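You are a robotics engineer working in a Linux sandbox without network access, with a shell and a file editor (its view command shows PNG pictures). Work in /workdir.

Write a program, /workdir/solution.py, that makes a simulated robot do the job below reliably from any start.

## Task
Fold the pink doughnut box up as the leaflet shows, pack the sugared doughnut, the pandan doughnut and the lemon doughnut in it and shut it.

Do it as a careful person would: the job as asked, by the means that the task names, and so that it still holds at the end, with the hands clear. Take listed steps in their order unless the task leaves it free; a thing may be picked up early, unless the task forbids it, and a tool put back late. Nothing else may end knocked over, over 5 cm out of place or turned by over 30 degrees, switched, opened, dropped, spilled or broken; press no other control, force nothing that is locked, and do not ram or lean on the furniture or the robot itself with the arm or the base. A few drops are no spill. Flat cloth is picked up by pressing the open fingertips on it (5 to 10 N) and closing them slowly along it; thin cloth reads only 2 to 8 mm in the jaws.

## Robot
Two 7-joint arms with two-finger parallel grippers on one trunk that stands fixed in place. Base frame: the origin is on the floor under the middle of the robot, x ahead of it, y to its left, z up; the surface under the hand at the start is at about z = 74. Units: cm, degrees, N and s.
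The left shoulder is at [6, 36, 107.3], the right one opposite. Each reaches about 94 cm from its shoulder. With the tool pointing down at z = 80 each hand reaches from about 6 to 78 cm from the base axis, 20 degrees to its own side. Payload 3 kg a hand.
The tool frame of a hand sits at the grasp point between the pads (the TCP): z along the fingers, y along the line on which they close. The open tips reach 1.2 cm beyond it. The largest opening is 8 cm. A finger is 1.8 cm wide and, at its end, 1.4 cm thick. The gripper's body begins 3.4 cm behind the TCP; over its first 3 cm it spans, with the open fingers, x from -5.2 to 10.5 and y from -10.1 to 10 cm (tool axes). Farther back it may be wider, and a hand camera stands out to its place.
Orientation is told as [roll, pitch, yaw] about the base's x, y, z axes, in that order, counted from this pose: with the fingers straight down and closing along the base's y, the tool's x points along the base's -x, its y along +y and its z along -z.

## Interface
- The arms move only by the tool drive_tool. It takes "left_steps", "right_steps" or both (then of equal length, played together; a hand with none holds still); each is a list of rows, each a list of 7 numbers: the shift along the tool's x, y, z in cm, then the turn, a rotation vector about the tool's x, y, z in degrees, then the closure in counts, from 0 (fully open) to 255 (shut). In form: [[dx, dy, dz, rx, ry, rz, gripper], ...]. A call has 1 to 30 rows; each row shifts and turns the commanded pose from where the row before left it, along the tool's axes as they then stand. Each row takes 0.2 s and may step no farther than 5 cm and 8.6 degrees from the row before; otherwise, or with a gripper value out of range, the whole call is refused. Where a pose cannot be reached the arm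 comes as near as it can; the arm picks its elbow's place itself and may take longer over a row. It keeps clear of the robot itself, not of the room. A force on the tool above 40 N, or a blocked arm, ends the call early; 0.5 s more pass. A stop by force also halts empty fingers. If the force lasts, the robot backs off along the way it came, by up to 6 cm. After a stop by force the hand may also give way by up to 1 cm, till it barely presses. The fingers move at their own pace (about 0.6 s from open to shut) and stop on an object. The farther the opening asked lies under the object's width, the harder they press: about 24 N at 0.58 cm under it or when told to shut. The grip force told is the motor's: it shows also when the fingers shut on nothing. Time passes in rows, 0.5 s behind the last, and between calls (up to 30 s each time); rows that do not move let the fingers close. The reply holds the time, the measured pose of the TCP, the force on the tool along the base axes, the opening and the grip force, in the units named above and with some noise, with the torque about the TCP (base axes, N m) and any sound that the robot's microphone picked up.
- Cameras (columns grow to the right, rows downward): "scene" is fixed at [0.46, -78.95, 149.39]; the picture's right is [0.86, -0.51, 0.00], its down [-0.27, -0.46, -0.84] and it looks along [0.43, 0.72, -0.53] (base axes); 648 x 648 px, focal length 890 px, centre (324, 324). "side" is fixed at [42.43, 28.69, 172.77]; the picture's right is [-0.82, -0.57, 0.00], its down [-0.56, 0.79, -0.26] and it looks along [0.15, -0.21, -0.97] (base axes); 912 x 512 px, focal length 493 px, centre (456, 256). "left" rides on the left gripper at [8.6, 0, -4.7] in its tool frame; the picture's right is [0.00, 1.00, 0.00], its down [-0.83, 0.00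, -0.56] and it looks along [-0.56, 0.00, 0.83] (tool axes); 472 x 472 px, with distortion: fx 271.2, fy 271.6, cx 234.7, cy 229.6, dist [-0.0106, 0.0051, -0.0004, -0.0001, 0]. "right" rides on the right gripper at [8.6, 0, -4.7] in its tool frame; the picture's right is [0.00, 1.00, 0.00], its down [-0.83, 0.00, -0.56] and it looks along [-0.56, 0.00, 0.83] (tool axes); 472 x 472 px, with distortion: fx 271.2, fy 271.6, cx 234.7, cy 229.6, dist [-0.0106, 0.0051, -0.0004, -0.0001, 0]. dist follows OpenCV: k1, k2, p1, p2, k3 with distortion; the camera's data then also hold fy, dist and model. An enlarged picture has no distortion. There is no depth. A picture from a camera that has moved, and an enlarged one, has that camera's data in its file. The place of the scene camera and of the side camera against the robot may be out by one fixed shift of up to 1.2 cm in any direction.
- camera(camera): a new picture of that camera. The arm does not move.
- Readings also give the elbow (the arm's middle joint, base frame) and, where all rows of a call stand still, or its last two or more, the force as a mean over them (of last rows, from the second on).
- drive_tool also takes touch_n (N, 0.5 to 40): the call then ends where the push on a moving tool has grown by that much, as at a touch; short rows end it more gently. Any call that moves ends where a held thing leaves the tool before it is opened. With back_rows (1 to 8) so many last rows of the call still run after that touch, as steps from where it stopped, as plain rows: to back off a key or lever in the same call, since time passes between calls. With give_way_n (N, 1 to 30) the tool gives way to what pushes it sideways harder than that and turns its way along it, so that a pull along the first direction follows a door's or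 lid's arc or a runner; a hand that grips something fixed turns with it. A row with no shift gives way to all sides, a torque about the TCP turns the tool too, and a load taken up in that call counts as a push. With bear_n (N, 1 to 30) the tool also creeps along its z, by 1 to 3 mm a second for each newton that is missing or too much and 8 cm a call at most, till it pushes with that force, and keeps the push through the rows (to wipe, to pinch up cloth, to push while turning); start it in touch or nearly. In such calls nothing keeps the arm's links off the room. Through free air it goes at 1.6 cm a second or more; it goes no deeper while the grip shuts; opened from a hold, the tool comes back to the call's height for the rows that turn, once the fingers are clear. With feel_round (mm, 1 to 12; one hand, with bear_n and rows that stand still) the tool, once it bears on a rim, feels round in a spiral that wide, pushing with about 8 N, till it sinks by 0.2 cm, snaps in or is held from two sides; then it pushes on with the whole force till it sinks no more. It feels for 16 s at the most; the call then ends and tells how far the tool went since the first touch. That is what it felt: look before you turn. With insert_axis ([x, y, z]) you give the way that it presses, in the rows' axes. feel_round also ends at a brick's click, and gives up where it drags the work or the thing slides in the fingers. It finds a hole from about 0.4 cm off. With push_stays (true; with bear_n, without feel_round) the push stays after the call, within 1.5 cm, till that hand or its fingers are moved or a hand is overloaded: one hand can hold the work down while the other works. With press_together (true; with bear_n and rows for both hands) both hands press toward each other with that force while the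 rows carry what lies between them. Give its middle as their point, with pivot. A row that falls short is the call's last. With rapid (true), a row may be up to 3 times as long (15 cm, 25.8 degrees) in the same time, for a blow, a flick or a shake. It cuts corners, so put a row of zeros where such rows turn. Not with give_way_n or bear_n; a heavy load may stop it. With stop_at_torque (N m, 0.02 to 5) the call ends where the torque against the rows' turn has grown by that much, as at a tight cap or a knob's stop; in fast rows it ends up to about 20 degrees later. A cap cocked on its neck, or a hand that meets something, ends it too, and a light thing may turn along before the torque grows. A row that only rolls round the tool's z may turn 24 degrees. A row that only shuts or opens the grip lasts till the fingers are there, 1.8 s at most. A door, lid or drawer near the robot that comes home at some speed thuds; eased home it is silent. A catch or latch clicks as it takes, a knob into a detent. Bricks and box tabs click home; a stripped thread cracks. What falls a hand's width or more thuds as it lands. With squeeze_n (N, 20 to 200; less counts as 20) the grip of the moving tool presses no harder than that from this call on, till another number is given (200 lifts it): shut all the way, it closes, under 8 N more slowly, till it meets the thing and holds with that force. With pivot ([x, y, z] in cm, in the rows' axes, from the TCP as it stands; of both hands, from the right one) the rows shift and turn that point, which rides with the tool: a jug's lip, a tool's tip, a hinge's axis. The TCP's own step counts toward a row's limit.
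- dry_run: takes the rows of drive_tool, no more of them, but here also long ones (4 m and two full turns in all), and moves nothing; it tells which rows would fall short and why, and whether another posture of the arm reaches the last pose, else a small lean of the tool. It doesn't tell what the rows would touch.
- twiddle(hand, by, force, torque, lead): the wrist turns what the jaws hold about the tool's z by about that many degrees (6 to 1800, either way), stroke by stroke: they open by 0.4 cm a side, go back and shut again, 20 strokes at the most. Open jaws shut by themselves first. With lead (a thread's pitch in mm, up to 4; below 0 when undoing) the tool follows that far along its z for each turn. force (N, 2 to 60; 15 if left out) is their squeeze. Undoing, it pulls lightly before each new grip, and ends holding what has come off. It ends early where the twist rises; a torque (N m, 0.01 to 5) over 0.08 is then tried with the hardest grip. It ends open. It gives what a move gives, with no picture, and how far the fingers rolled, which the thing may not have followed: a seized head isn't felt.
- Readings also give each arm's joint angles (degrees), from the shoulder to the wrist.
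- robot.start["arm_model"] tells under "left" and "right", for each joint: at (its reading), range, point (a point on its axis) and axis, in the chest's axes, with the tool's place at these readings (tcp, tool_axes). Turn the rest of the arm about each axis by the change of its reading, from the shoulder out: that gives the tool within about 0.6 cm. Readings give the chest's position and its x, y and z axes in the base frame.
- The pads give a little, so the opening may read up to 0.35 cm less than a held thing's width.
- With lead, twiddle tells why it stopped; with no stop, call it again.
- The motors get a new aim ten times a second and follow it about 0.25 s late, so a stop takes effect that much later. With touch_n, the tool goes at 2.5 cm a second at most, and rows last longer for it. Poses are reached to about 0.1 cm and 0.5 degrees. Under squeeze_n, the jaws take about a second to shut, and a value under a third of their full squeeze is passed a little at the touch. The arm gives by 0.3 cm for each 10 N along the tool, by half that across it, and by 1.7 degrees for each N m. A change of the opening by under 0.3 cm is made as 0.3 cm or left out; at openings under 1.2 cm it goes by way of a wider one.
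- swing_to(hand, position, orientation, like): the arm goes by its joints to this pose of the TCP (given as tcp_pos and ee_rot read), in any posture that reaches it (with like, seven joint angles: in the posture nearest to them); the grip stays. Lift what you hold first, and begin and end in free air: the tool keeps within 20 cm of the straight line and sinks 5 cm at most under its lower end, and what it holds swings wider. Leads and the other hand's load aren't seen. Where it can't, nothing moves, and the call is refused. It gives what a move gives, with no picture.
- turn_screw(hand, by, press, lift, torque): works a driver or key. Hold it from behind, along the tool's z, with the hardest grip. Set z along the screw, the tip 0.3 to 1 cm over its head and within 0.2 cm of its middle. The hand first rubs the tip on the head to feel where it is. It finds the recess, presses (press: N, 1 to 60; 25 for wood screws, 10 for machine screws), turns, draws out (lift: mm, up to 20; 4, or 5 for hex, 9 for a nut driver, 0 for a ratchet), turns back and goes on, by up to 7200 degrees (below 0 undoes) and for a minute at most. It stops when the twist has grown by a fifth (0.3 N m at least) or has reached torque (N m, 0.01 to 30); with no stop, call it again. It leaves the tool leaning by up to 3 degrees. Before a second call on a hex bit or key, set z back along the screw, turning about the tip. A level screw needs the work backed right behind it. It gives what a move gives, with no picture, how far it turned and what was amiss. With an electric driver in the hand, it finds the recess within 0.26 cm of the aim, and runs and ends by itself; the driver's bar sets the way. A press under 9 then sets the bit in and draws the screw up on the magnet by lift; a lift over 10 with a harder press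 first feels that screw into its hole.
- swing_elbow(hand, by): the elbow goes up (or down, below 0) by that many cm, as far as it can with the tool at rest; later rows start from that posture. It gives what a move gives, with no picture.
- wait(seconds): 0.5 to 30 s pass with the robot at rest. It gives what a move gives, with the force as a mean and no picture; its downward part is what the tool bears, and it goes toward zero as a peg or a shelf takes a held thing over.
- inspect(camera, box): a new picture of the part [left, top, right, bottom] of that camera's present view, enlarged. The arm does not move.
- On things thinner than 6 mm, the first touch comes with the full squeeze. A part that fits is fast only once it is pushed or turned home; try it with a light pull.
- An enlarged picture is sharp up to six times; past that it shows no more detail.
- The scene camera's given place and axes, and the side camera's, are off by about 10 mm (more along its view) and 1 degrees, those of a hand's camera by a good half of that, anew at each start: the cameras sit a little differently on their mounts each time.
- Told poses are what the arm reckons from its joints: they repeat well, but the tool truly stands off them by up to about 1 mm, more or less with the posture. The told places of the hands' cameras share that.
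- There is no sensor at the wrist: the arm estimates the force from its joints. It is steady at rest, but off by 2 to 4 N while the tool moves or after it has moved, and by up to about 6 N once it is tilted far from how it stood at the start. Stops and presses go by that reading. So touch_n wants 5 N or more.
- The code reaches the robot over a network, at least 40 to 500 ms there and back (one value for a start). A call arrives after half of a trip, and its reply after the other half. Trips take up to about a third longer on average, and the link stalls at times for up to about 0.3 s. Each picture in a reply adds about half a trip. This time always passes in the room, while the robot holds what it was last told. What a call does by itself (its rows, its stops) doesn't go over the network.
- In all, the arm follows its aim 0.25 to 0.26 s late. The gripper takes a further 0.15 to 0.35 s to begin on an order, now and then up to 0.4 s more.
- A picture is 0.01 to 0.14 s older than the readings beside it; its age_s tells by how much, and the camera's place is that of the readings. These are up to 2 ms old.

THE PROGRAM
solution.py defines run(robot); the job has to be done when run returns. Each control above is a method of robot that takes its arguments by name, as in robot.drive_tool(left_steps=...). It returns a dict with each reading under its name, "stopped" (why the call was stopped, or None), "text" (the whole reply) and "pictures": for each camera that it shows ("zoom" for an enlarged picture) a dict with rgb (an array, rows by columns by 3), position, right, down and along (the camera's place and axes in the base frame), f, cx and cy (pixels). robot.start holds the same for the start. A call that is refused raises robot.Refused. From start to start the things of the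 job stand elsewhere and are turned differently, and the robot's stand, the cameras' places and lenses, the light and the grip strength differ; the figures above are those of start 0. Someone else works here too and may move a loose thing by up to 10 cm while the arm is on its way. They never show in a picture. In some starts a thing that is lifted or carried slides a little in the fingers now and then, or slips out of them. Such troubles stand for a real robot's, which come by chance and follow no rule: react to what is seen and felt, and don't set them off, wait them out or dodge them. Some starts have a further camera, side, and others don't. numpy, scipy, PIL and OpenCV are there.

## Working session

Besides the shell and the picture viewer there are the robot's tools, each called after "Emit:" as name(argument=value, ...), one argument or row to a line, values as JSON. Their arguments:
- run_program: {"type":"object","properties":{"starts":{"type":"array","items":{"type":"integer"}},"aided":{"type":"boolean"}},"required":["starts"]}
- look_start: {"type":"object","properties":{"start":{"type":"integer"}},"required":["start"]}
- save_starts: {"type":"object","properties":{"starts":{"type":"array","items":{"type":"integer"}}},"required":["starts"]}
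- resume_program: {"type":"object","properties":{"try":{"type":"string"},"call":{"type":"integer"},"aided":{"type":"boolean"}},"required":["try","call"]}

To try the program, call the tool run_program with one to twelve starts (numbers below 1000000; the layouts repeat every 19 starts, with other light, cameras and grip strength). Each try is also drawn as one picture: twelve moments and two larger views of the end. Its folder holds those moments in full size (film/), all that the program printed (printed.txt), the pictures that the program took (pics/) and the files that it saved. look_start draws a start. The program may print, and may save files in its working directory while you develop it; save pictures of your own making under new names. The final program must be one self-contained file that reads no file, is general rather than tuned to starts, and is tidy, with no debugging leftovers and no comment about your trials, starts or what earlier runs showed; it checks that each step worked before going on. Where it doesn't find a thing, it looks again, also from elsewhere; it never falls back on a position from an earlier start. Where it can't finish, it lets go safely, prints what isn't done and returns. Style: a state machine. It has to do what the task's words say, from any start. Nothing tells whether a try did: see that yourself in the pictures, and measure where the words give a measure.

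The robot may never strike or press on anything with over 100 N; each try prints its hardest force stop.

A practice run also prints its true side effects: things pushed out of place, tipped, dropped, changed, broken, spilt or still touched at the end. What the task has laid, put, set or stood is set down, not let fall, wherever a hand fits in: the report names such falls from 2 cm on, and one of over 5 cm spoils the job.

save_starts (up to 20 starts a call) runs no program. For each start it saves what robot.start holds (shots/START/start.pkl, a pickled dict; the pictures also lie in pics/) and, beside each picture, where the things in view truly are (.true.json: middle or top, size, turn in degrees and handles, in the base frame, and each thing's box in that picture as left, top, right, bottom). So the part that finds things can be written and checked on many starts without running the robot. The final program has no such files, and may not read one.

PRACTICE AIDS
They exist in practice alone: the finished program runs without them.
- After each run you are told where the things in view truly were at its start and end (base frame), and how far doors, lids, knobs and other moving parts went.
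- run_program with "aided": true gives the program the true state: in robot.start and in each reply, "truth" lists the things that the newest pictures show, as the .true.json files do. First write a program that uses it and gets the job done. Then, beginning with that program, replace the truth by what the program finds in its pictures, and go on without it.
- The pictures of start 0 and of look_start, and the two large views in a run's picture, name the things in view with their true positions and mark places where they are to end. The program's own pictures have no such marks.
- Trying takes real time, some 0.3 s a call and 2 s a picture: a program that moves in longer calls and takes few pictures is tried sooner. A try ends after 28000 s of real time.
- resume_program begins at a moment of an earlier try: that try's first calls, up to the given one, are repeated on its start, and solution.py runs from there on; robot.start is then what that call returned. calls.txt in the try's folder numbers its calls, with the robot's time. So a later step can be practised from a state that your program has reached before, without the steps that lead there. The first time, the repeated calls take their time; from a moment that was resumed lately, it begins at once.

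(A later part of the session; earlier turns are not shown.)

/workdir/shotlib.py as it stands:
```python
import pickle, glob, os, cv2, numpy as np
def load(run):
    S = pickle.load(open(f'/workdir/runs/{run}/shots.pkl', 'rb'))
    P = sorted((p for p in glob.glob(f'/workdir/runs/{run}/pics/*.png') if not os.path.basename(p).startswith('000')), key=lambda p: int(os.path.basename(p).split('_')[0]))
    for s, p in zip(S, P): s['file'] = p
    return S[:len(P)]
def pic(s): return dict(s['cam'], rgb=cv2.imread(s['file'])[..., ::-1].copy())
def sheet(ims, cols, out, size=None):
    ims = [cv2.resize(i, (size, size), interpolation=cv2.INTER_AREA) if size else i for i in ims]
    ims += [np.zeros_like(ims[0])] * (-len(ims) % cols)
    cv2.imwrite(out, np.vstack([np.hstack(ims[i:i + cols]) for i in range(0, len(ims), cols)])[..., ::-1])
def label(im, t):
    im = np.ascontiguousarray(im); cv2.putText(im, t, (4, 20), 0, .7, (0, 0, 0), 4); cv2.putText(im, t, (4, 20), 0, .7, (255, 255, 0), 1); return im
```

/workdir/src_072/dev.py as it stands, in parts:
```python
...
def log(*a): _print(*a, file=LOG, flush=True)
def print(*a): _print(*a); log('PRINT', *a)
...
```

```bash
cd /workdir; cat src/moves.py
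```

```text
# ---------------------------------------------------------------- hand movements on the card
TIP, FLANK, FINGER = 1.25, .88, 1.38    # a fingertip: its reach past the TCP, half its width, its thickness


def underside(r, a):
    """The point at radius r on the outer face of a panel that stands at angle a, in its hinge's frame."""
    return [r * cos(a) + HALF * sin(a), 0, HALF + r * sin(a) - HALF * cos(a)]


def pusher(hinge, reach, a, lean, overlap):
    """Shut fingers behind a panel of that reach: its edge lies on their flank, later their tip on its face."""
    if a < 90 - lean:
        return hinge.pose(underside(reach, a), 0, lean, at=(-FLANK, 0, TIP - overlap), width=0)
    return hinge.pose(underside(reach - overlap, a), 0, lean, at=(-FLANK, 0, TIP), width=0)


def presser(box, x, y, bearing, height=0.):
    """Open fingers with the lower edges of their tips at that height over the flat card."""
    return box.pose([x, y, 2 * HALF + height], bearing, 25, at=(FLANK, 0, TIP), width=8)


class Lift:
    """Walks the shut fingertips down the cut edge of a flat panel, corner by corner, till it lies on their flank."""
    STEP = .55
    YAW, ROLL = np.degrees(np.arcsin([.2 / FINGER, STEP / 2 / FINGER]))

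    def __init__(self, hinge, reach, leaned=1.8):
        self.hinge, self.reach, self.leaned, self.push = hinge, reach, leaned, 0.

    def corner(self, k, x, z, yaw, roll, lean=0, up=0):
        return self.hinge.pose([x, k * FINGER, z], yaw, np.hypot(roll, lean), np.degrees(np.arctan2(-roll, lean)),
                               at=(-FLANK, -k * FINGER, TIP - up), width=0)

    def ready(self):
        return self.corner(1, self.reach + 1.2, 2.5, self.YAW, 0)

    def feel_edge(self, H, hand):
        """Finds the table, then slides along just over it till the card's edge pushes back."""
        def skim(x, z):
            H.go(hand, self.corner(1, x, z, self.YAW, 0), step=.15)
            return H.pose(hand).p[2] - H.aim[hand].p[2], H.force(hand) @ self.hinge.R[:, 0]
        H.go(hand, self.corner(1, self.reach + 1.2, .4, self.YAW, 0), step=.4)
        table = np.clip(skim(self.reach + 1.2, -.25)[0] - .25, -.15, .15)
        skim(self.reach + 1.2, table + .1)
        lag, idle = skim(self.reach + .7, table + .04)
        for self.push in np.arange(-.3, 1.3, .15):
            if skim(self.reach - self.push, table + .04 - np.clip(lag, -.1, .1))[1] > idle + 5:
                break
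        return idle

    def walk(self, H, hand):
        idle = self.feel_edge(H, hand)
        near, top = self.reach - self.push, self.STEP + .2
        self.push += .15
        H.go(hand, self.corner(1, near - .05, top, self.YAW, self.ROLL), self.corner(1, near - .1, top, 0, self.ROLL),
             self.corner(-1, near - .15, .2, -self.YAW, self.ROLL), step=.2, turn=3)
        self.push -= np.clip((H.force(hand) @ self.hinge.R[:, 0] - idle - 6) / 30, 0, .2)

    def at(self, height, ease=0., overlap=STEP):
        x = np.sqrt(self.reach ** 2 - height ** 2) - self.push + ease
        k = ramp(height, .7, 1, 1.4, 0)
        return self.corner(-1, x, height + .2, -self.YAW * k, self.ROLL * k,
                           ramp(height, .6, 0, self.leaned, 27), overlap)


HEIGHTS = (.8, 1, 1.2, 1.4, 1.6, 1.8, 2.2, 2.8, 3.4, 4, 5, 6, 7, 8.5, 10)


def lift_front(H, hand, hinge):
    """Raises the flat front wall and lets it down to where it rests."""
    lift = Lift(hinge, 6.5)
    H.go(hand, raised(lift.ready(), 3), lift.ready())
    lift.walk(H, hand)
    H.go(hand, *[lift.at(6.5 * sin(a), ramp(a, 25, 0, 45, .5), ramp(a, 25, .55, 60, 1.3))
                    for a in (6, 7.5, *range(9, 20, 2), 22, 25, 28, 31, *range(35, 61, 5))])
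    H.go(hand, *[pusher(hinge, 6.5, a, 27, 1) for a in (50, 40, 30, 20)], pusher(hinge, 9, 20, 27, 1), step=1)


def crease_front(H, hand, hinge, first):
    """Bends the front wall far over and holds it there, so that it springs back to upright."""
    def way(a):
        return pusher(hinge, 6.5, a, ramp(a, 70, 27, 120, 15), 1.3)
    beyond = pusher(hinge, 9, first, 27, 1.3)
    H.go(hand, raised(beyond, 3), beyond)
    H.go(hand, *map(way, [*range(first, 140, 5), *range(141, 154, 3)]), step=1)
    H.wait(60)
    H.go(hand, *map(way, range(145, 59, -10)), step=1.5)
    H.go(hand, H.shifted(hand, 5 * UP))


def fold_back(H, box, angle):
    """Raises back wall, lid and tuck flap as one sheet, and creases the back wall's hinge."""
    reach = 23.35

    def hinge(a):
        return box.child(ramp(a, 66, 4.5, 100, -1), 5.65, 90)

    def rising(a, overlap=None):
        return pusher(hinge(a), reach - ramp(a, 30, .6, 70, .2), a, 27, overlap or ramp(a, 35, .55, 55, 1.2))

    def way(a):
        radius = ramp(a, 100, 21, 110, 17, 120, 12, 128, 8, 134, 5.5)
        return pusher(hinge(a), reach, a, ramp(a, 120, 27, 140, 18), reach - radius)
    first = int(np.clip(angle - 10, 5, 65))
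    if angle < 8:
        lift, first = Lift(hinge(0), reach), 30
        H.go('left', raised(lift.ready(), 20), raised(lift.ready(), 8), lift.ready())
        lift.walk(H, 'left')
        H.go('left', *map(lift.at, HEIGHTS))
    else:
        beyond = pusher(hinge(first), reach + 2.5, first, 27, .5)
        H.go('left', raised(beyond, 24 - reach * sin(first)), beyond, rising(first))
    # A finger that slid inward under load would buckle the lid's hinge, so it goes in while the sheet eases back.
    H.go('left', *map(rising, [*range(first, 70, 5), 70, 64, 58, 52]), rising(52, 3), step=1.5)
    H.go('left', *[rising(a, ramp(a, 52, 3, 95, 2.1)) for a in range(55, 96, 5)], step=2)
    H.go('left', *map(way, [*range(100, 121, 4), *range(122, 151, 2)]), step=1.5)
    H.wait(60)
    H.go('left', *map(way, [*range(146, 99, -4), 90, 80, 70]), step=2.5)
    H.go('left', raised(way(70), 12))


def front_grip(E, firm, y=-5.7, z=0., width=0):
    """On the front wall: in its middle to tow the box, or near the other end to hold it firmly."""
    x, height, lean = (-5.5, 4.7, 20) if firm else (0, 4.2, -12 * E.k)
    return E.pose([x, y, height + z], 180, lean, width=width)


def pinch_front(H, E, firm):
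    """The hand of the other end takes the front wall; for a firm hold it then presses it down."""
    z = .35 * firm
    H.go(E.other, front_grip(E, firm, -7.5, 5, 7), front_grip(E, firm, -7.2, z, 7), front_grip(E, firm, z=z, width=5),
         front_grip(E, firm, z=z), step=1.5)
    H.go(E.other, front_grip(E, firm, z=z), front_grip(E, firm), step=.2)
    if not .1 < H.width(E.other) < .7:
        raise Trouble('the front wall is not in the jaws')


def side_grip(E, y=-3.1, z=0., width=0):
    return E.pose([-10.5, y, 5.2 + z], -90, 30, width=width)


def pinch_side(H, E):
    """The hand of the other end takes the finished side wall there and presses it down."""
    H.go(E.other, side_grip(E, z=1.8, width=4.5), side_grip(E, z=.3, width=4.5), side_grip(E, z=.3), step=1.5)
    H.go(E.other, side_grip(E, z=.3), side_grip(E), step=.2)
    if not .5 < H.width(E.other) < 1.3:
        raise Trouble('the side wall is not in the jaws')


def rim_press(E, height=0.):
    return E.pose([-10.95, 0, 6.77 + height], 180, 38, at=(.7 - FLANK, 0, TIP), width=8)


def fold_front_ear(H, E):
    """The back of one open finger sweeps the ear far in and holds it there."""
    def way(e):
        touch = np.array([10.5, -5.65]) + 3.4 * np.array([cos(e), sin(e)]) + HALF * np.array([sin(e), -cos(e)])
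        return E.pose([*touch, 3.7], -90, at=(-FLANK * np.clip(cos(e) * 3, -1, 1), ramp(e, 0, 4.7, 20, 6.2), 0), width=8)
    H.go(E.hand, E.pose([26, -8, 22], -90, width=8), raised(way(-35), 5))
    H.go(E.hand, way(-35), step=2)
    H.go(E.hand, *map(way, range(-20, 151, 10)), step=1)
    H.wait(20)
    H.go(E.hand, *map(way, range(140, 49, -10)), step=1.5)
    H.go(E.hand, E.pose([26, -5, 12], -90, width=8))


def level(E, x, y, z, width=0):
    """A hand that lies almost level and points in from the end, under the lid's wing."""
    return E.pose([x, y, z], 180, 69, 0, width=width)


def lay_hand(H, E, y, width):
    H.go(E.hand, E.pose([26, 0, 16], -90, width=width), E.pose([26, 4, 12], -135, 35, 0), level(E, 21, y, 6, width))


def stand_hand(H, E):
    H.go(E.hand, E.pose([26, 0, 12], -135, 35, 0), E.pose([28, 0, 16], -90))


def fold_back_ear(H, E):
    """The rear finger draws the ear forward. The open jaws keep the hand's camera in front of the lid's wing."""
    def way(e):
        r, w = 4.4 / cos(e) if e < 10 else ramp(e, 10, 4.4, 60, 3.9, 120, 2.8), ramp(e, 35, 6, 85, 2.2, 100, 0)
        touch = np.array([10.5, 5.65]) + r * np.array([cos(e), -sin(e)]) + HALF * np.array([sin(e), cos(e)])
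        return E.pose([*touch, 4.1], 180, 69, 0, at=(FLANK, w / 2 + ramp(e, 70, 0, 110, FINGER), TIP), width=w)
    lay_hand(H, E, 6.5, 6)
    H.go(E.hand, way(-40), step=1.5)
    H.go(E.hand, *map(way, [*range(-30, 91, 10), *range(95, 156, 5)]), step=1)
    H.wait(20)
    H.go(E.hand, *map(way, range(145, 104, -10)), level(E, 13, 1.5, 3.9), level(E, 21, 1, 6), step=1.5)
    stand_hand(H, E)


def lift_flap(H, E):
    """Raises the flat side flap and lets it down to where it rests."""
    reach, hinge = 13.58, E.box.child(E.k * 10.82, 0, E.bearing(0))
    lift = Lift(hinge, reach, 4.5)
    H.go(E.hand, raised(lift.ready(), 12), lift.ready())
    lift.walk(H, E.hand)
    H.go(E.hand, *map(lift.at, HEIGHTS[:-3]))
    H.go(E.hand, *[pusher(hinge, reach - ramp(a, 30, .6, 70, .2), a, 27, ramp(a, 35, .55, 55, 1.2))
                   for a in range(30, 71, 5)], step=1.5)
    H.wait(15)
    H.go(E.hand, *[pusher(hinge, reach, a, 27, 1.5) for a in range(60, 29, -10)], step=1.5)
    H.go(E.hand, E.pose([27, 0, 8], 0, 20), E.pose([30, 0, 12], -90, width=8))


def astride(E, x, z, lean=0, at=(0, 0, 0), width=8):
    """Jaws across the side wall, tipped toward the front so that the hand stays off the lid."""
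    return turned(E.pose([x, -.8, z], -90, lean, 0, at, width), E.box.R[:, 0], 8, E.box.world([0, -.8, z]))


def rolling(E, a, width=8):
    """The inner finger on the inner wall, which points to the angle a from the top of the upright outer wall."""
    x, _, z = underside(ramp(a, 110, 4.6, 180, 4, 210, 3.4), a)
    return astride(E, 10.35 + x, ramp(a, 180, 7, 230, 6.55) + z, ramp(a, 130, 20, 200, 0),
                   (0, width / 2 + ramp(a, 150, FINGER, 190, 0), TIP), width)


def cradle(E, outer, off=0., width=4.1):
    """The jaws round the rolled flap, whose outer wall stands at that angle."""
    pose = turned(rolling(E, 200, width), E.box.R[:, 1], E.k * (90 - outer), E.box.world([E.k * 10.82, 0, 0]))
    return pose._replace(p=pose.p - off * pose.R[:, 2])


def stand_flap(H, E):
    """One open finger stands the straight flap up and begins to roll its inner wall."""
    def rising(a):
        x, _, z = underside(13.4, a)
        return astride(E, 10.82 + x, z, ramp(a, 30, 0, 60, 20), (0, 4 + FINGER, TIP - 1.6))
    H.go(E.hand, E.pose([30, 0, 24], -45), E.pose([30, 0, 12], -90))
    H.go(E.hand, astride(E, 25.5, 6.6, 0, (0, 4 + FINGER, TIP - 1.6)), rising(29), step=2)
    H.go(E.hand, *map(rising, range(35, 86, 5)), *[rolling(E, a) for a in range(110, 151, 10)], step=1)


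def roll_flap(H, E):
    H.go(E.hand, *[rolling(E, a) for a in range(160, 201, 10)], step=1)
    H.go(E.hand, *[rolling(E, 200, w) for w in (7.5, 7, 6.5, 6, 5.5, 5, 4.5, 4.1)], step=1)


def stand_rolled_flap(H, E, outer):
    """Takes up a flap that has been rolled before and has sprung back to that angle."""
    outer = np.clip(outer, 48, 90)
    H.go(E.hand, E.pose([28, 0, 24], -90), cradle(E, outer, 7, 6.5))
    H.go(E.hand, cradle(E, outer, 0, 6.5), *[cradle(E, a) for a in np.linspace(outer, 90, 9)], step=1)
    work_wall(H, E, CLAMP[:1])


def unroll_flap(H, E):
    H.go(E.hand, *[cradle(E, a, (90 - a) / 25) for a in range(90, 49, -10)], cradle(E, 50, 8, 6), step=1)


# Stages of the jaws astride the double wall: (x, z, opening).
CLAMP = ((9.05, 4, 3.8), (9.6, 3.8, 2.6), (10.1, 3.9, 1.5), (10.4, 4, 0))
EASE = ((10, 4, 2.6), (9.05, 4, 3.8))


def work_wall(H, E, stages):
    for x, z, width in stages:
        H.go(E.hand, astride(E, x, z, width=width), step=.4)
        H.wait(.5)


def push_home(H, E):
    """The palm presses the clamped wall down, first with the jaws snug and then eased, till its tabs click."""
    heard = H.heard
    work_wall(H, E, ((10.4, 4, .9),))
    idle = H.force(E.hand)[2]
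    work_wall(H, E, ((10.4, 3, .9), (10.4, 3, 2.2)))
    for _ in range(3):
        missing = 31 - (H.force(E.hand)[2] - idle)
        if H.heard > heard or missing < 3:
            break
        H.go(E.hand, H.shifted(E.hand, -UP * min(missing / 25, .5)), step=.15)
        H.wait(1)


def leave_wall(H, E):
    H.go(E.hand, H.shifted(E.hand, 0, 3), astride(E, 10.4, 12, width=3), E.pose([24, -3, 16], -90))


def tip_lid(H, E):
    """Bends the upright lid back a little, so that its wing is out of the rising flap's way."""
    def way(a, z=0):
        return E.pose(np.array([7, 5.4, 6.63 + z]) + 14.5 * along(a), 0, 28, -50, (0, -FINGER, TIP), 0)
    H.go(E.hand, way(18, 8), way(18))
    H.go(E.hand, *map(way, range(10, -27, -6)), step=1.5)
    H.wait(3)
    H.go(E.hand, way(5), way(5, 8), step=2)


def prop_back(H, E, back, lid):
    """The other hand draws the lid's wing forward. That brings the sagging back wall upright and its ear down."""
    def way(x, y, z, lean=45):
        return E.pose([-x, y, z], 180, lean, width=8)
    wing = 6 + 6.5 * cos(back) + 7.7 * cos(back + lid)
    H.go(E.other, way(14, -8, 20, 35), way(19, wing, 20.5), way(12.6, wing, 14.2))
    H.go(E.other, way(12.6, 1.3 - 7.7 * sin(lid), 14.2), step=.7)
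    H.wait(4)


def leave_back(H, E):
    H.go(E.other, E.pose([-12.6, 4, 14.2], 180, 45), E.pose([-19, 4, 20.5], 180, 45))


def fold_wing(H, E, lid):
    """The jaws come in level, bend the wing far in and squeeze it toward the lid."""
    def way(e):
        y = 5.9 + ramp(e, 0, max(0, -6.6 * sin(lid)), 110, 0)
        r = ramp(e, 60, 4.3, 120, 3.4)
        w = min(6.5, r * sin(e) + .3 + ramp(e, 110, 2.8, 156, 0)) if e > 90 else ramp(e, 30, 2, 70, 6.5)
        touch = [9.7 + r * cos(e) + HALF * sin(e), y - r * sin(e) + HALF * cos(e), 13.2]
        return E.pose(touch, 180, 80, 0, at=(FLANK, -w / 2 - ramp(e, 70, FINGER, 110, 0), TIP), width=w)
    H.go(E.hand, E.pose([28, 0, 18], -90, width=2), E.pose([26, 5, 17], -135, 40, 0), E.pose([21, 11.5, 13.4], 180, 80, 0))
    H.go(E.hand, way(-30), step=1.5)
    H.go(E.hand, *map(way, [*range(-20, 131, 10), 138, 146, 156]), step=1)
    H.wait(20)
    H.go(E.hand, *map(way, (140, 120, 100, 80)), step=1.5)
    H.go(E.hand, E.pose([21, 4, 13.4], 180, 80, 0), E.pose([26, 0, 17], -135, 40, 0), E.pose([28, 0, 18], -90))


def along(a):
    """The direction, in the box's frame, of a lid or tuck flap that has turned by a from upright."""
    return np.array([0, -sin(a), cos(a)])


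def fold_tuck(H, E, lid, tuck):
    """Pinches the tuck flap and turns it far over while the lid bends back, which leaves the box wide open."""
    def way(angles, r=4.7, width=0):
        p = np.array([4, 5.85, 6.63]) + 10.95 * along(angles[0]) + r * along(sum(angles))
        return E.pose(p, 0, sum(angles), -90, width=width)
    first, bent = np.array([lid, tuck]), np.array([-73, 127])
    H.go(E.hand, way(first, 13, 7))
    H.go(E.hand, way(first, 4.7, 7), way(first), step=1.5)
    H.wait(.5)
    if not .1 < H.width(E.hand) < .7:
        raise Trouble('the tuck flap is not in the jaws')
    H.go(E.hand, *map(way, np.linspace(first, bent, 21)), step=1, turn=5)
    H.wait(20)
    H.go(E.hand, *map(way, np.linspace(bent, .6 * bent, 8)), step=1)
    H.go(E.hand, way(.6 * bent, 4.7, 5))
    H.go(E.hand, way(.6 * bent, 12, 5), E.pose([20, -2, 32], -45))


def shut_lid(H, E, lid, tuck):
    """One finger brings the lid over while the other bends the tuck flap in behind the front wall;
    then the first presses the lid home."""
    width, last, hinge = 5., 68, np.array([-3, 5.55, 6.63])

    def straddle(a, off=0):
        t = ramp(a, min(lid, -10), tuck, 0, 95, 30, 114, 56, 114, last, 104)
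        touch = hinge + 10.95 * along(a) + 3 * along(a + t) + (HALF + off) * along(a + t - 90)
        depth = HALF - (touch - hinge) @ along(a - 90)
        lean = max(-5, a - np.degrees(np.arccos(min(1, depth / width))))
        at = (0, width / 2 + ramp(a + t - lean, 75, FINGER, 105, 0), TIP)
        return E.pose(touch, 0, lean, -90, at, width), lean

    pose, leaned = straddle(last)
    radius = np.hypot(*(E.box.local(pose.p + pose.R @ [0, -E.k * width / 2, TIP]) - hinge)[1:])

    def press(a):
        touch = hinge + (radius + ramp(a, last, 0, 90, 1)) * along(a) + HALF * along(a - 90)
        return E.pose(touch, 0, ramp(a, last, leaned, 78, 2, 88, -5), -90, (0, -width / 2, TIP), width)
    H.go(E.hand, raised(straddle(lid, 2)[0], 8), straddle(lid, 1.5)[0])
    angles = [*np.arange(lid, 30, 4), *range(32, 46, 3), *range(48, last + 1, 2)]
    H.go(E.hand, *[straddle(a)[0] for a in angles if a >= lid], step=.7)
    H.go(E.hand, *map(press, (70, 72, 74, 76, 78, 82, 86, 88, 90, 92)), step=.5)
    H.wait(30)
    H.go(E.hand, raised(press(92), 1.5), step=.3)
    H.go(E.hand, raised(press(92), 14))


# ---------------------------------------------------------------- hand movements on the doughnuts
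def holds_doughnut(H):
    """A light grip's force reads unevenly, so it is read up to three times."""
    for _ in range(3):
        if H.reply['right_grip_force'] > .55:
            return True
        H.wait(.5)
    return False


def grip_doughnut(H, pose):
    """Narrows the jaws, a millimetre more at each go, till they just bear on the soft doughnut."""
    for width in (5.25, 5.15, 5.05, 4.95, 4.85):
        H.go('right', pose._replace(width=5.75))
        H.go('right', *[pose._replace(width=width)] * 3)
        H.wait(.5)
        if H.reply['right_grip_force'] > .8:
            return
    raise Trouble('there is no doughnut in the jaws')
```

```bash
cd /workdir; python3 - <<'E'
import shotlib as L, numpy as np
S=L.load('072_start23')
for i,s in enumerate(S): print(i,s['n'],s['tag'],s['hand'],np.round(s['pose'][0],0))
print(S[10]['known']['pink doughnut box']); print(S[10]['known'].keys()); print(S[10]['cam'])
E
```

```text
0 2 survey left [ 33.  28. 112.]
1 3 survey right [ 33.  -8. 112.]
2 5 survey left [38. 38. 99.]
3 6 survey right [38.  6. 99.]
4 9 survey left [ 42.  41. 109.]
5 10 survey right [ 42.  -1. 109.]
6 12 raise_front/at_front/approach right [ 41.  -1. 109.]
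7 36 raise_front/verify/look left [ 41.  41. 109.]
8 37 raise_front/verify/look right [ 42.  -1. 109.]
9 40 recover/look left [ 42.  41. 109.]
10 41 recover/look right [ 42.  -1. 109.]
11 43 raise_front/at_front/approach right [ 42.  -0. 109.]
12 66 raise_front/verify/look left [ 42.  41. 109.]
13 67 raise_front/verify/look right [ 42.  -1. 109.]
14 69 front_wall/at_front/approach right [ 42.  -1. 109.]
15 85 front_wall/verify/look left [ 42.  42. 109.]
16 86 front_wall/verify/look right [ 42.  -0. 109.]
17 89 turn_blank/tow/hold left [36. 18. 84.]
18 90 turn_blank/tow/hold right [ 43.  -7. 109.]
19 93 turn_blank/tow/hold right [ 43.  -7. 109.]
20 98 turn_blank/tow/look left [ 36.  48. 109.]
21 99 turn_blank/tow/look right [ 43.  -7. 109.]
22 101 back_wall/approach/look left [ 36.  48. 109.]
23 127 back_wall/verify/look left [ 36.  47. 109.]
24 128 back_wall/verify/look right [ 36.   6. 109.]
25 131 square_blank/tow/hold left [30. 21. 84.]
26 132 square_blank/tow/hold right [ 36.  -3. 109.]
27 135 square_blank/tow/hold right [ 36.  -3. 109.]
28 141 square_blank/tow/look left [ 49.  48. 109.]
29 142 square_blank/tow/look right [ 36.  -3. 109.]
30 144 ears/hold/approach left [41. 33. 85.]
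31 145 ears/hold/approach right [ 36.  -3. 109.]
32 148 ears/hold/look right [ 36.  -3. 109.]
33 162 ears/verify/look right [ 49.   6. 109.]
34 167 ears/hold/approach left [ 48.  48. 109.]
35 168 ears/hold/approach right [41. 22. 85.]
36 171 ears/hold/look left [ 48.  48. 109.]
37 185 ears/verify/look left [ 49.  48. 109.]
38 204 raise_flap/verify/look left [ 49.  48. 109.]
39 234 side_wall/verify/look left [ 49.  48. 109.]
40 235 side_wall/verify/look right [ 49.   6. 109.]
41 237 raise_flap/hold/approach left [42. 33. 85.]
42 238 raise_flap/hold/approach right [ 49.   6. 109.]
43 241 raise_flap/hold/look right [ 49.   6. 109.]
44 260 raise_flap/verify/look right [ 49.   6. 109.]
45 307 side_wall/verify/look left [ 49.  48. 109.]
46 308 side_wall/verify/look right [ 49.   6. 109.]
47 311 bring_near/tow/hold left [41. 27. 84.]
48 312 bring_near/tow/hold right [ 49.  -5. 109.]
49 315 bring_near/tow/hold right [ 49.  -5. 109.]
50 320 bring_near/tow/look left [ 49.  41. 109.]
51 321 bring_near/tow/look right [ 49.  -5. 109.]
52 323 wing/hold/approach left [41. 25. 85.]
53 324 wing/hold/approach right [ 49.  -5. 109.]
54 327 wing/hold/look right [ 49.  -5. 109.]
55 335 wing/verify/look right [ 48.  -1. 109.]
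56 340 wing/hold/approach left [ 49.  41. 109.]
57 341 wing/hold/approach right [43.  9. 84.]
58 344 wing/hold/look left [ 49.  41. 109.]
59 352 wing/verify/look left [ 49.  41. 109.]
60 365 tuck/look left [ 49.  41. 109.]
61 366 tuck/look right [ 49.  -1. 109.]
62 368 pack/seek/find_doughnuts right [ 30.  -8. 102.]
63 370 pack/take/find_doughnuts right [33. -8. 88.]
64 372 pack/take/find_doughnuts right [36. -8. 82.]
65 379 pack/put/look left [ 49.  41. 109.]
66 381 pack/put/look left [ 49.  41. 109.]
67 382 pack/put/look right [45. 20. 85.]
68 387 pack/put/find_doughnuts right [46. 20. 98.]
69 389 pack/seek/find_doughnuts right [ 37. -13. 102.]
70 391 pack/take/find_doughnuts right [ 41. -13.  88.]
71 393 pack/take/find_doughnuts right [ 44. -13.  82.]
72 409 pack/put/look left [ 49.  41. 109.]
73 411 pack/put/look left [ 49.  41. 109.]
74 412 pack/put/look right [45. 24. 85.]
75 417 pack/put/find_doughnuts right [46. 24. 98.]
76 419 pack/seek/find_doughnuts right [ 44. -17. 102.]
77 421 pack/take/find_doughnuts right [ 48. -17.  88.]
78 423 pack/take/find_doughnuts right [ 51. -17.  82.]
79 430 pack/put/look left [ 49.  41. 109.]
80 432 pack/put/look left [ 49.  41. 109.]
81 433 pack/put/look right [45. 16. 86.]
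82 438 pack/put/find_doughnuts right [46. 16. 98.]
83 441 shut/look left [ 49.  41. 109.]
84 442 shut/look right [ 49.  -1. 109.]
85 444 shut/hold/approach left [ 48.  41. 109.]
86 445 shut/hold/approach right [48.  8. 85.]
87 450 shut/hold/look left [ 48.  41. 109.]
88 464 shut/verify/look left [ 49.  41. 109.]
89 465 shut/verify/look right [ 49.  -1. 109.]
{'name': 'pink doughnut box', 'centre': [42.1, 20.5, 74.2], 'size': [21.6, 11.3, 0.3], 'yaw': -72.0, 'tilt': 0, 'foot_top_z': [74.0, 74.3], 'call': 41}
dict_keys(['pink doughnut box', 'sugared doughnut', 'pink doughnut box inside', 'pandan doughnut', 'lemon doughnut', 'pink doughnut box back wall', 'pink doughnut box lid', 'pink doughnut box left lid wing', 'pink doughnut box left back ear', 'pink doughnut box tuck flap', 'pink doughnut box right lid wing', 'pink doughnut box right back ear', 'pink doughnut box left outer wall', 'serving board', 'pink doughnut box left wall top', 'pink doughnut box right outer wall', 'pink doughnut box left front ear', 'pink doughnut box front wall', 'pink doughnut box left inner wall', 'pink doughnut box right front ear', 'pink doughnut box right inner wall', 'pink doughnut box right wall top'])
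{'position': array([ 42.22,  -9.02, 113.77]), 'right': array([-1.    , -0.0061, -0.001 ]), 'down': array([-0.0057,  0.8283,  0.5602]), 'along': array([-0.0026,  0.5602, -0.8283]), 'f': 271.2, 'cx': 234.7, 'cy': 229.6, 'fy': 271.6, 'dist': array([-0.0106,  0.0051, -0.0004, -0.0001,  0.    ]), 'model': 'radial', 'age_s': 0.041}
```

```bash
cd /workdir; python3 - <<'E'
import shotlib as L, numpy as np
S=L.load('072_start23')
idx=[0,1,2,3,4,5,15,16,23,24,32,33,37,38,39,40]
L.sheet([L.label(L.pic(S[i])['rgb'],f"{i} {S[i]['hand']}") for i in idx],4,'/tmp/a.png')
idx=[44,45,46,55,59,60,61,62,63,64,68,82,83,84,88,89]
L.sheet([L.label(L.pic(S[i])['rgb'],f"{i} {S[i]['hand']}") for i in idx],4,'/tmp/b.png')
E
```

```text
(no output)
```

View /tmp/a.png

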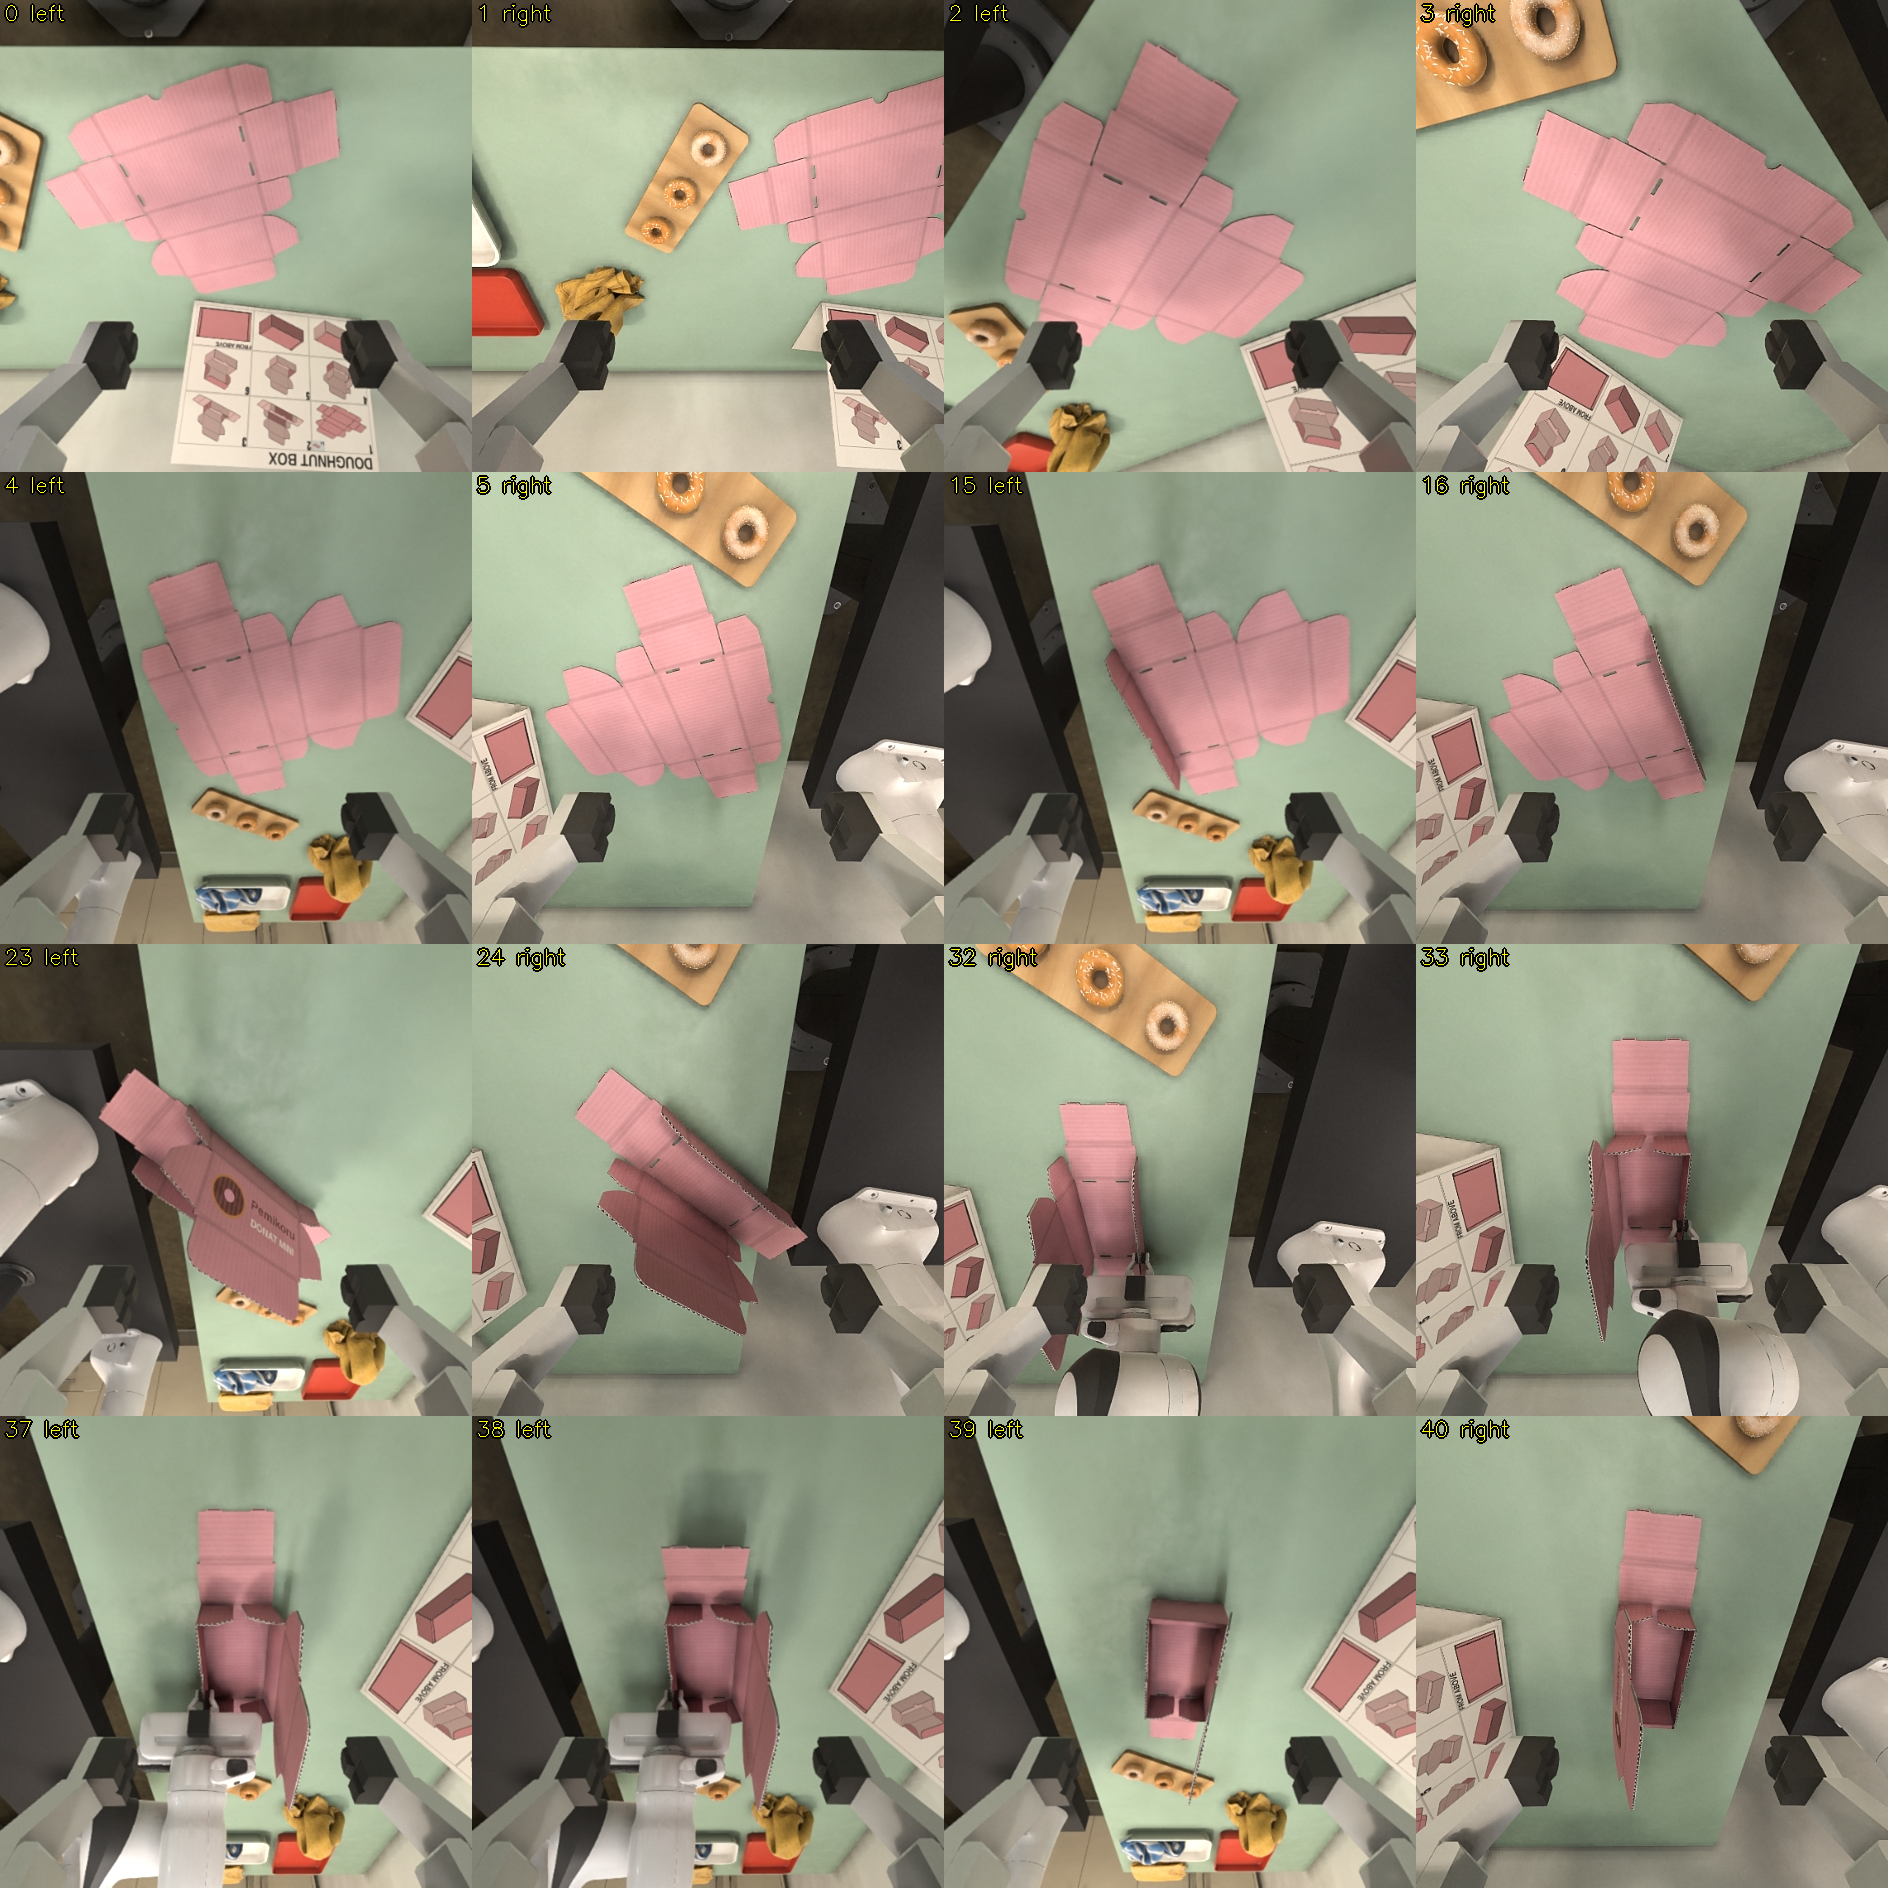

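View /tmp/b.png

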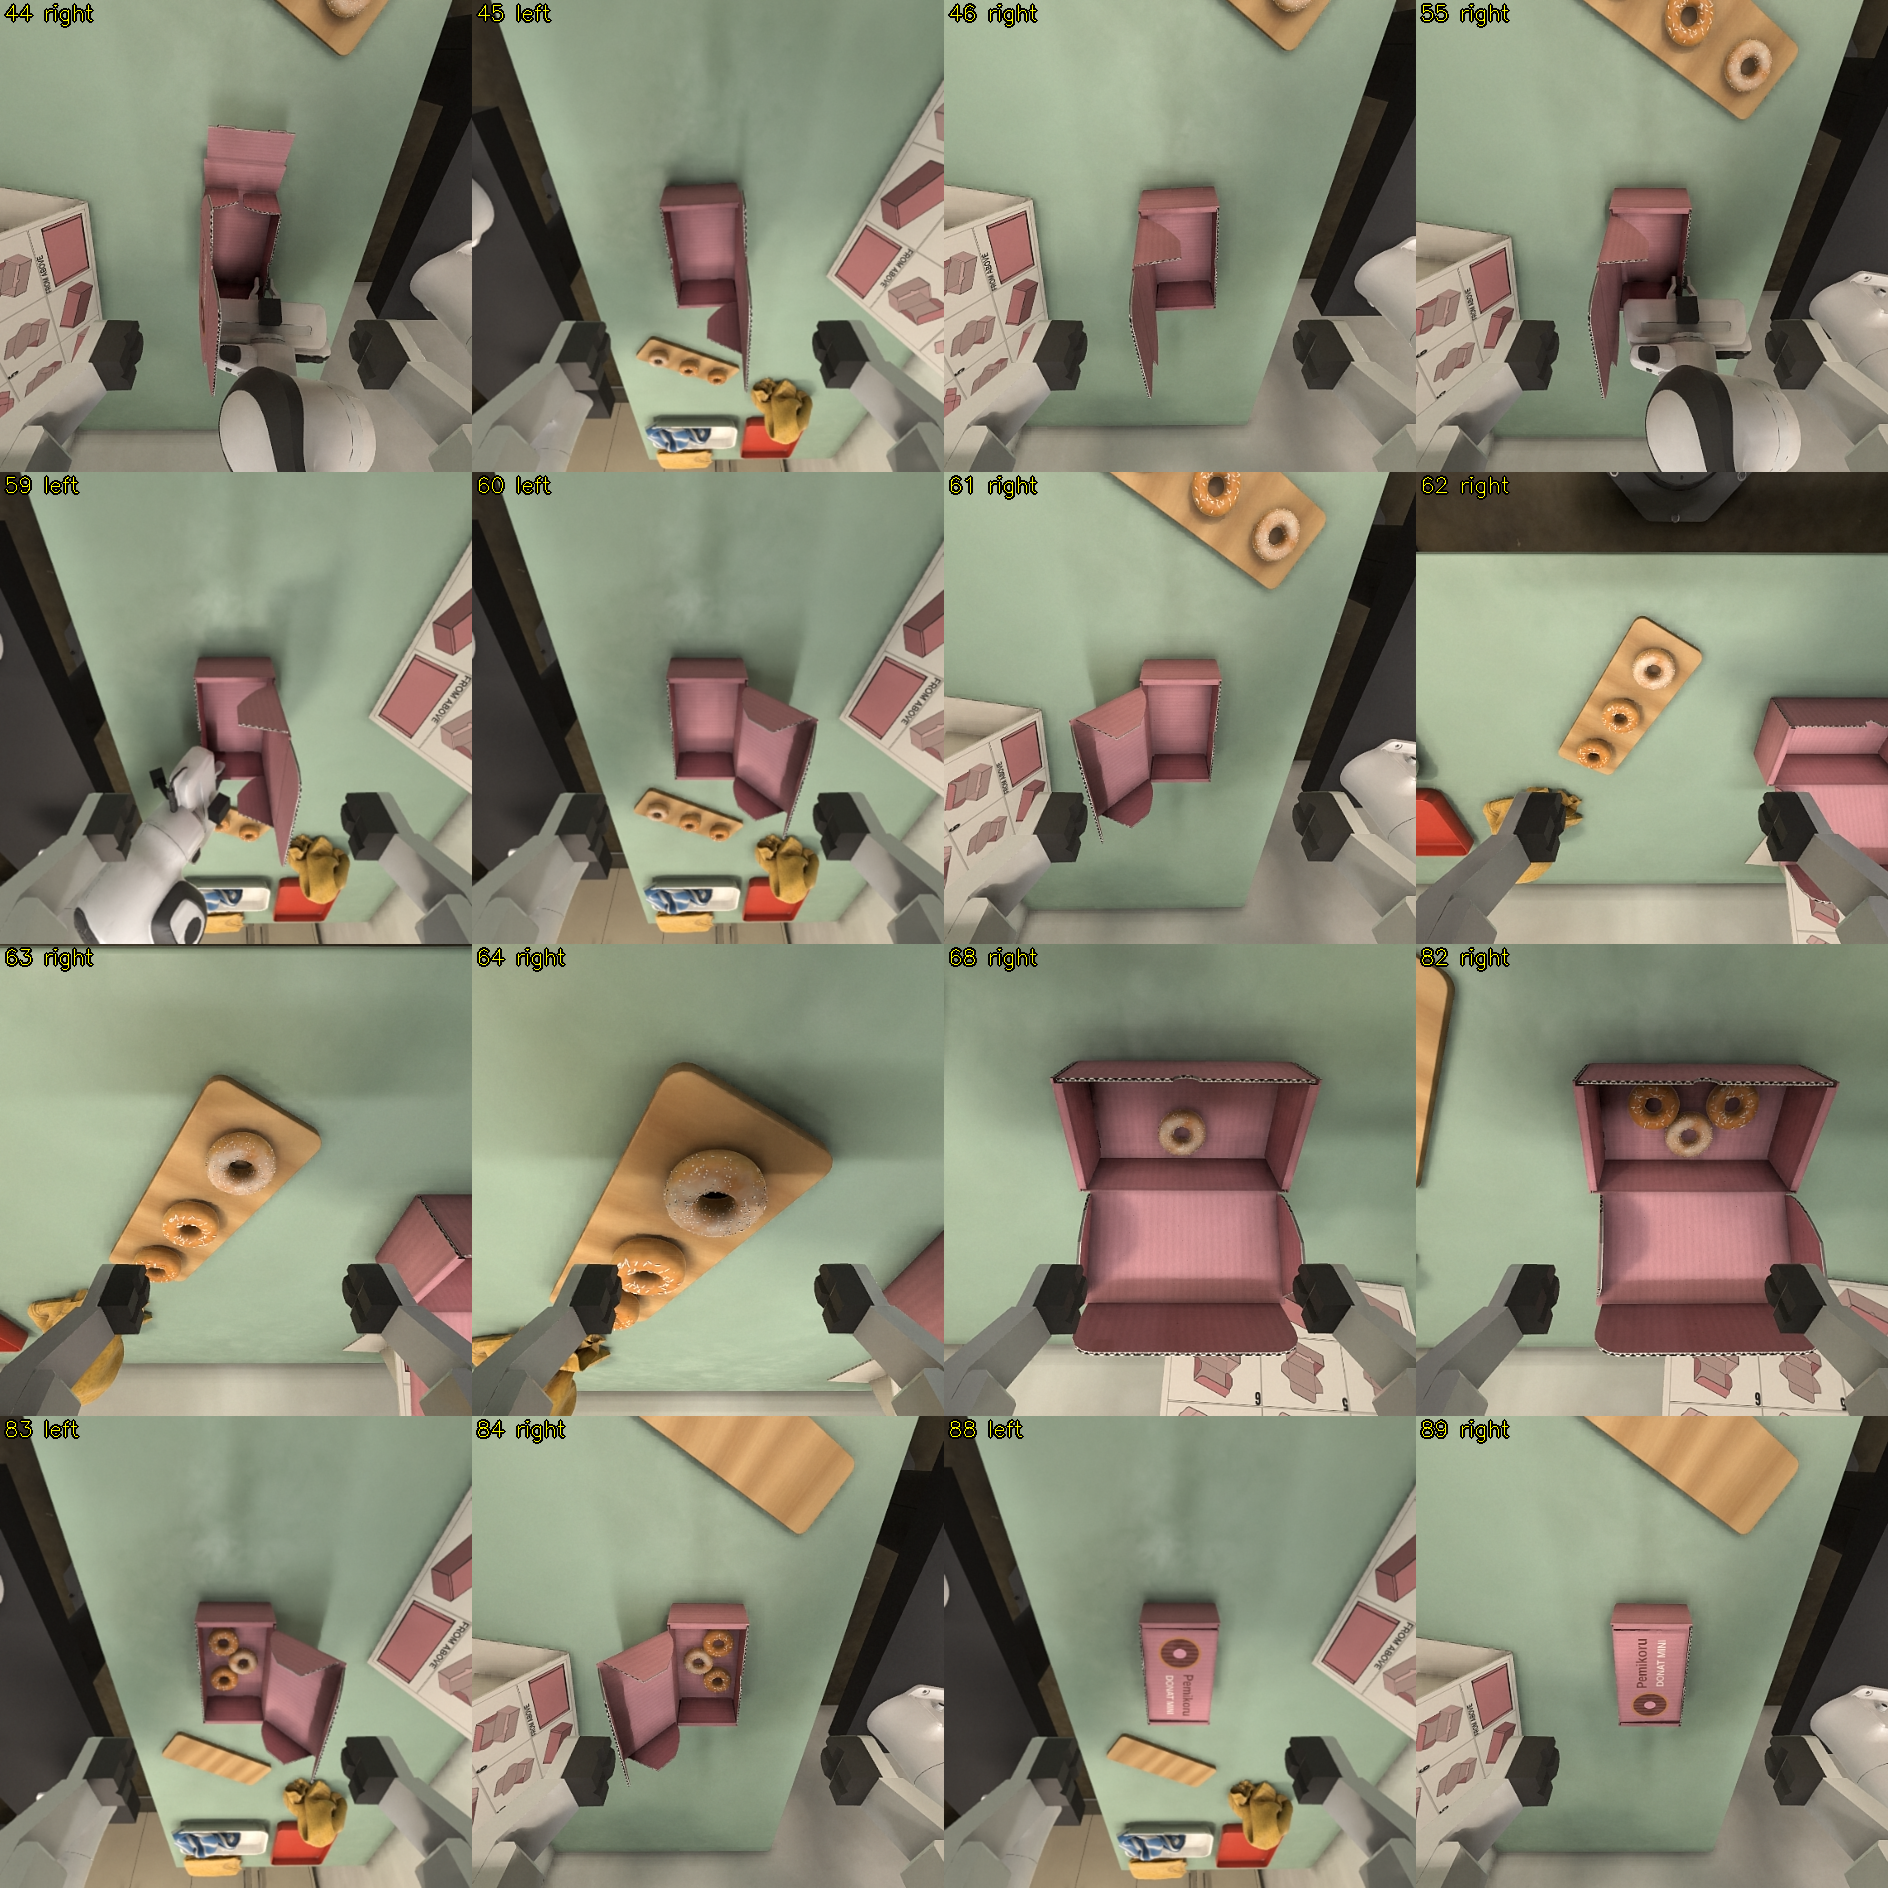

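```bash
cd /workdir; ls -d runs/07[012]* runs/068* | tr '\n' ' '; cat > /tmp/c1.py <<'E'
import sys; sys.path.insert(0,'/workdir')
import shotlib as L, numpy as np, cv2, glob, os
ims=[]
runs=[os.path.basename(p) for p in sorted(glob.glob('/workdir/runs/072_*')+glob.glob('/workdir/runs/071_*'))]
for r in runs:
    S=L.load(r); H=np.zeros((200,300))
    out=[]
    for s in S[::2]:
        if s['pose'][0][2]<94: continue
        rgb=cv2.GaussianBlur(L.pic(s)['rgb'].astype(np.float32),(0,0),.8)
        l=np.log(rgb+4); a=l[...,0]-l[...,1]; b=l[...,2]-l[...,1]; lit=rgb.max(2)>.4*np.percentile(rgb.max(2),70)
        g=lit&(a<np.percentile(a[lit],30)); a0,b0=np.median(a[g]),np.median(b[g]); out.append((a0,b0))
        H+=np.histogram2d((b-b0)[lit],(a-a0)[lit],(200,300),((-1.2,.8),(-.5,2.5)))[0]
    im=cv2.applyColorMap(np.clip(np.log1p(H)*22,0,255).astype(np.uint8),cv2.COLORMAP_JET)[::-1,:,::-1].copy()
    for a in (0,.5,1,1.5): cv2.line(im,(int(a*100+50),0),(int(a*100+50),199),(255,255,255),1)
    for b in (0,-.5): cv2.line(im,(0,int(80-b*100)),(299,int(80-b*100)),(255,255,255),1)
    ims.append(L.label(im,r[2:].replace('_start',' ')))
    print(r,np.round(np.mean(out,0),2),np.round(np.std(out,0),3))
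L.sheet(ims,6,'/tmp/a.png')
E
python3 /tmp/c1.py
```

```text
runs/068_start0 runs/068_start11 runs/068_start13 runs/068_start14 runs/068_start2 runs/068_start22 runs/068_start27 runs/068_start4 runs/068_start7 runs/068_start9 runs/070_start22 runs/071_start10 runs/071_start11 runs/071_start12 runs/071_start13 runs/071_start14 runs/071_start16 runs/071_start17 runs/071_start2 runs/071_start22 runs/071_start27 runs/071_start4 runs/071_start7 runs/072_start1 runs/072_start18 runs/072_start21 runs/072_start23 runs/072_start26 runs/072_start3 runs/072_start30 runs/072_start31 runs/072_start35 runs/072_start46 071_start10 [-0.17 -0.13] [0.005 0.014]
071_start11 [-0.19 -0.1 ] [0.034 0.004]
071_start12 [-0.15 -0.13] [0.021 0.011]
071_start13 [-0.13 -0.2 ] [0.015 0.006]
071_start14 [-0.16 -0.13] [0.007 0.004]
071_start16 [-0.14 -0.17] [0.002 0.003]
071_start17 [-0.14 -0.15] [0.026 0.019]
071_start2 [-0.12 -0.19] [0.01  0.012]
071_start22 [-0.11 -0.16] [0.012 0.002]
071_start27 [-0.18 -0.08] [0.009 0.011]
071_start4 [-0.09 -0.15] [0.025 0.011]
071_start7 [-0.17 -0.17] [0.005 0.005]
072_start1 [-0.12 -0.15] [0.006 0.005]
072_start18 [-0.17 -0.09] [0.007 0.014]
072_start21 [-0.11 -0.12] [0.013 0.008]
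072_start23 [-0.09 -0.16] [0.004 0.005]
072_start26 [-0.15 -0.13] [0.012 0.003]
072_start3 [-0.15 -0.13] [0.023 0.026]
072_start30 [-0.19 -0.11] [0.011 0.012]
072_start31 [-0.17 -0.16] [0.037 0.02 ]
072_start35 [-0.14 -0.09] [0.023 0.028]
072_start46 [-0.15 -0.07] [0.016 0.009]
```

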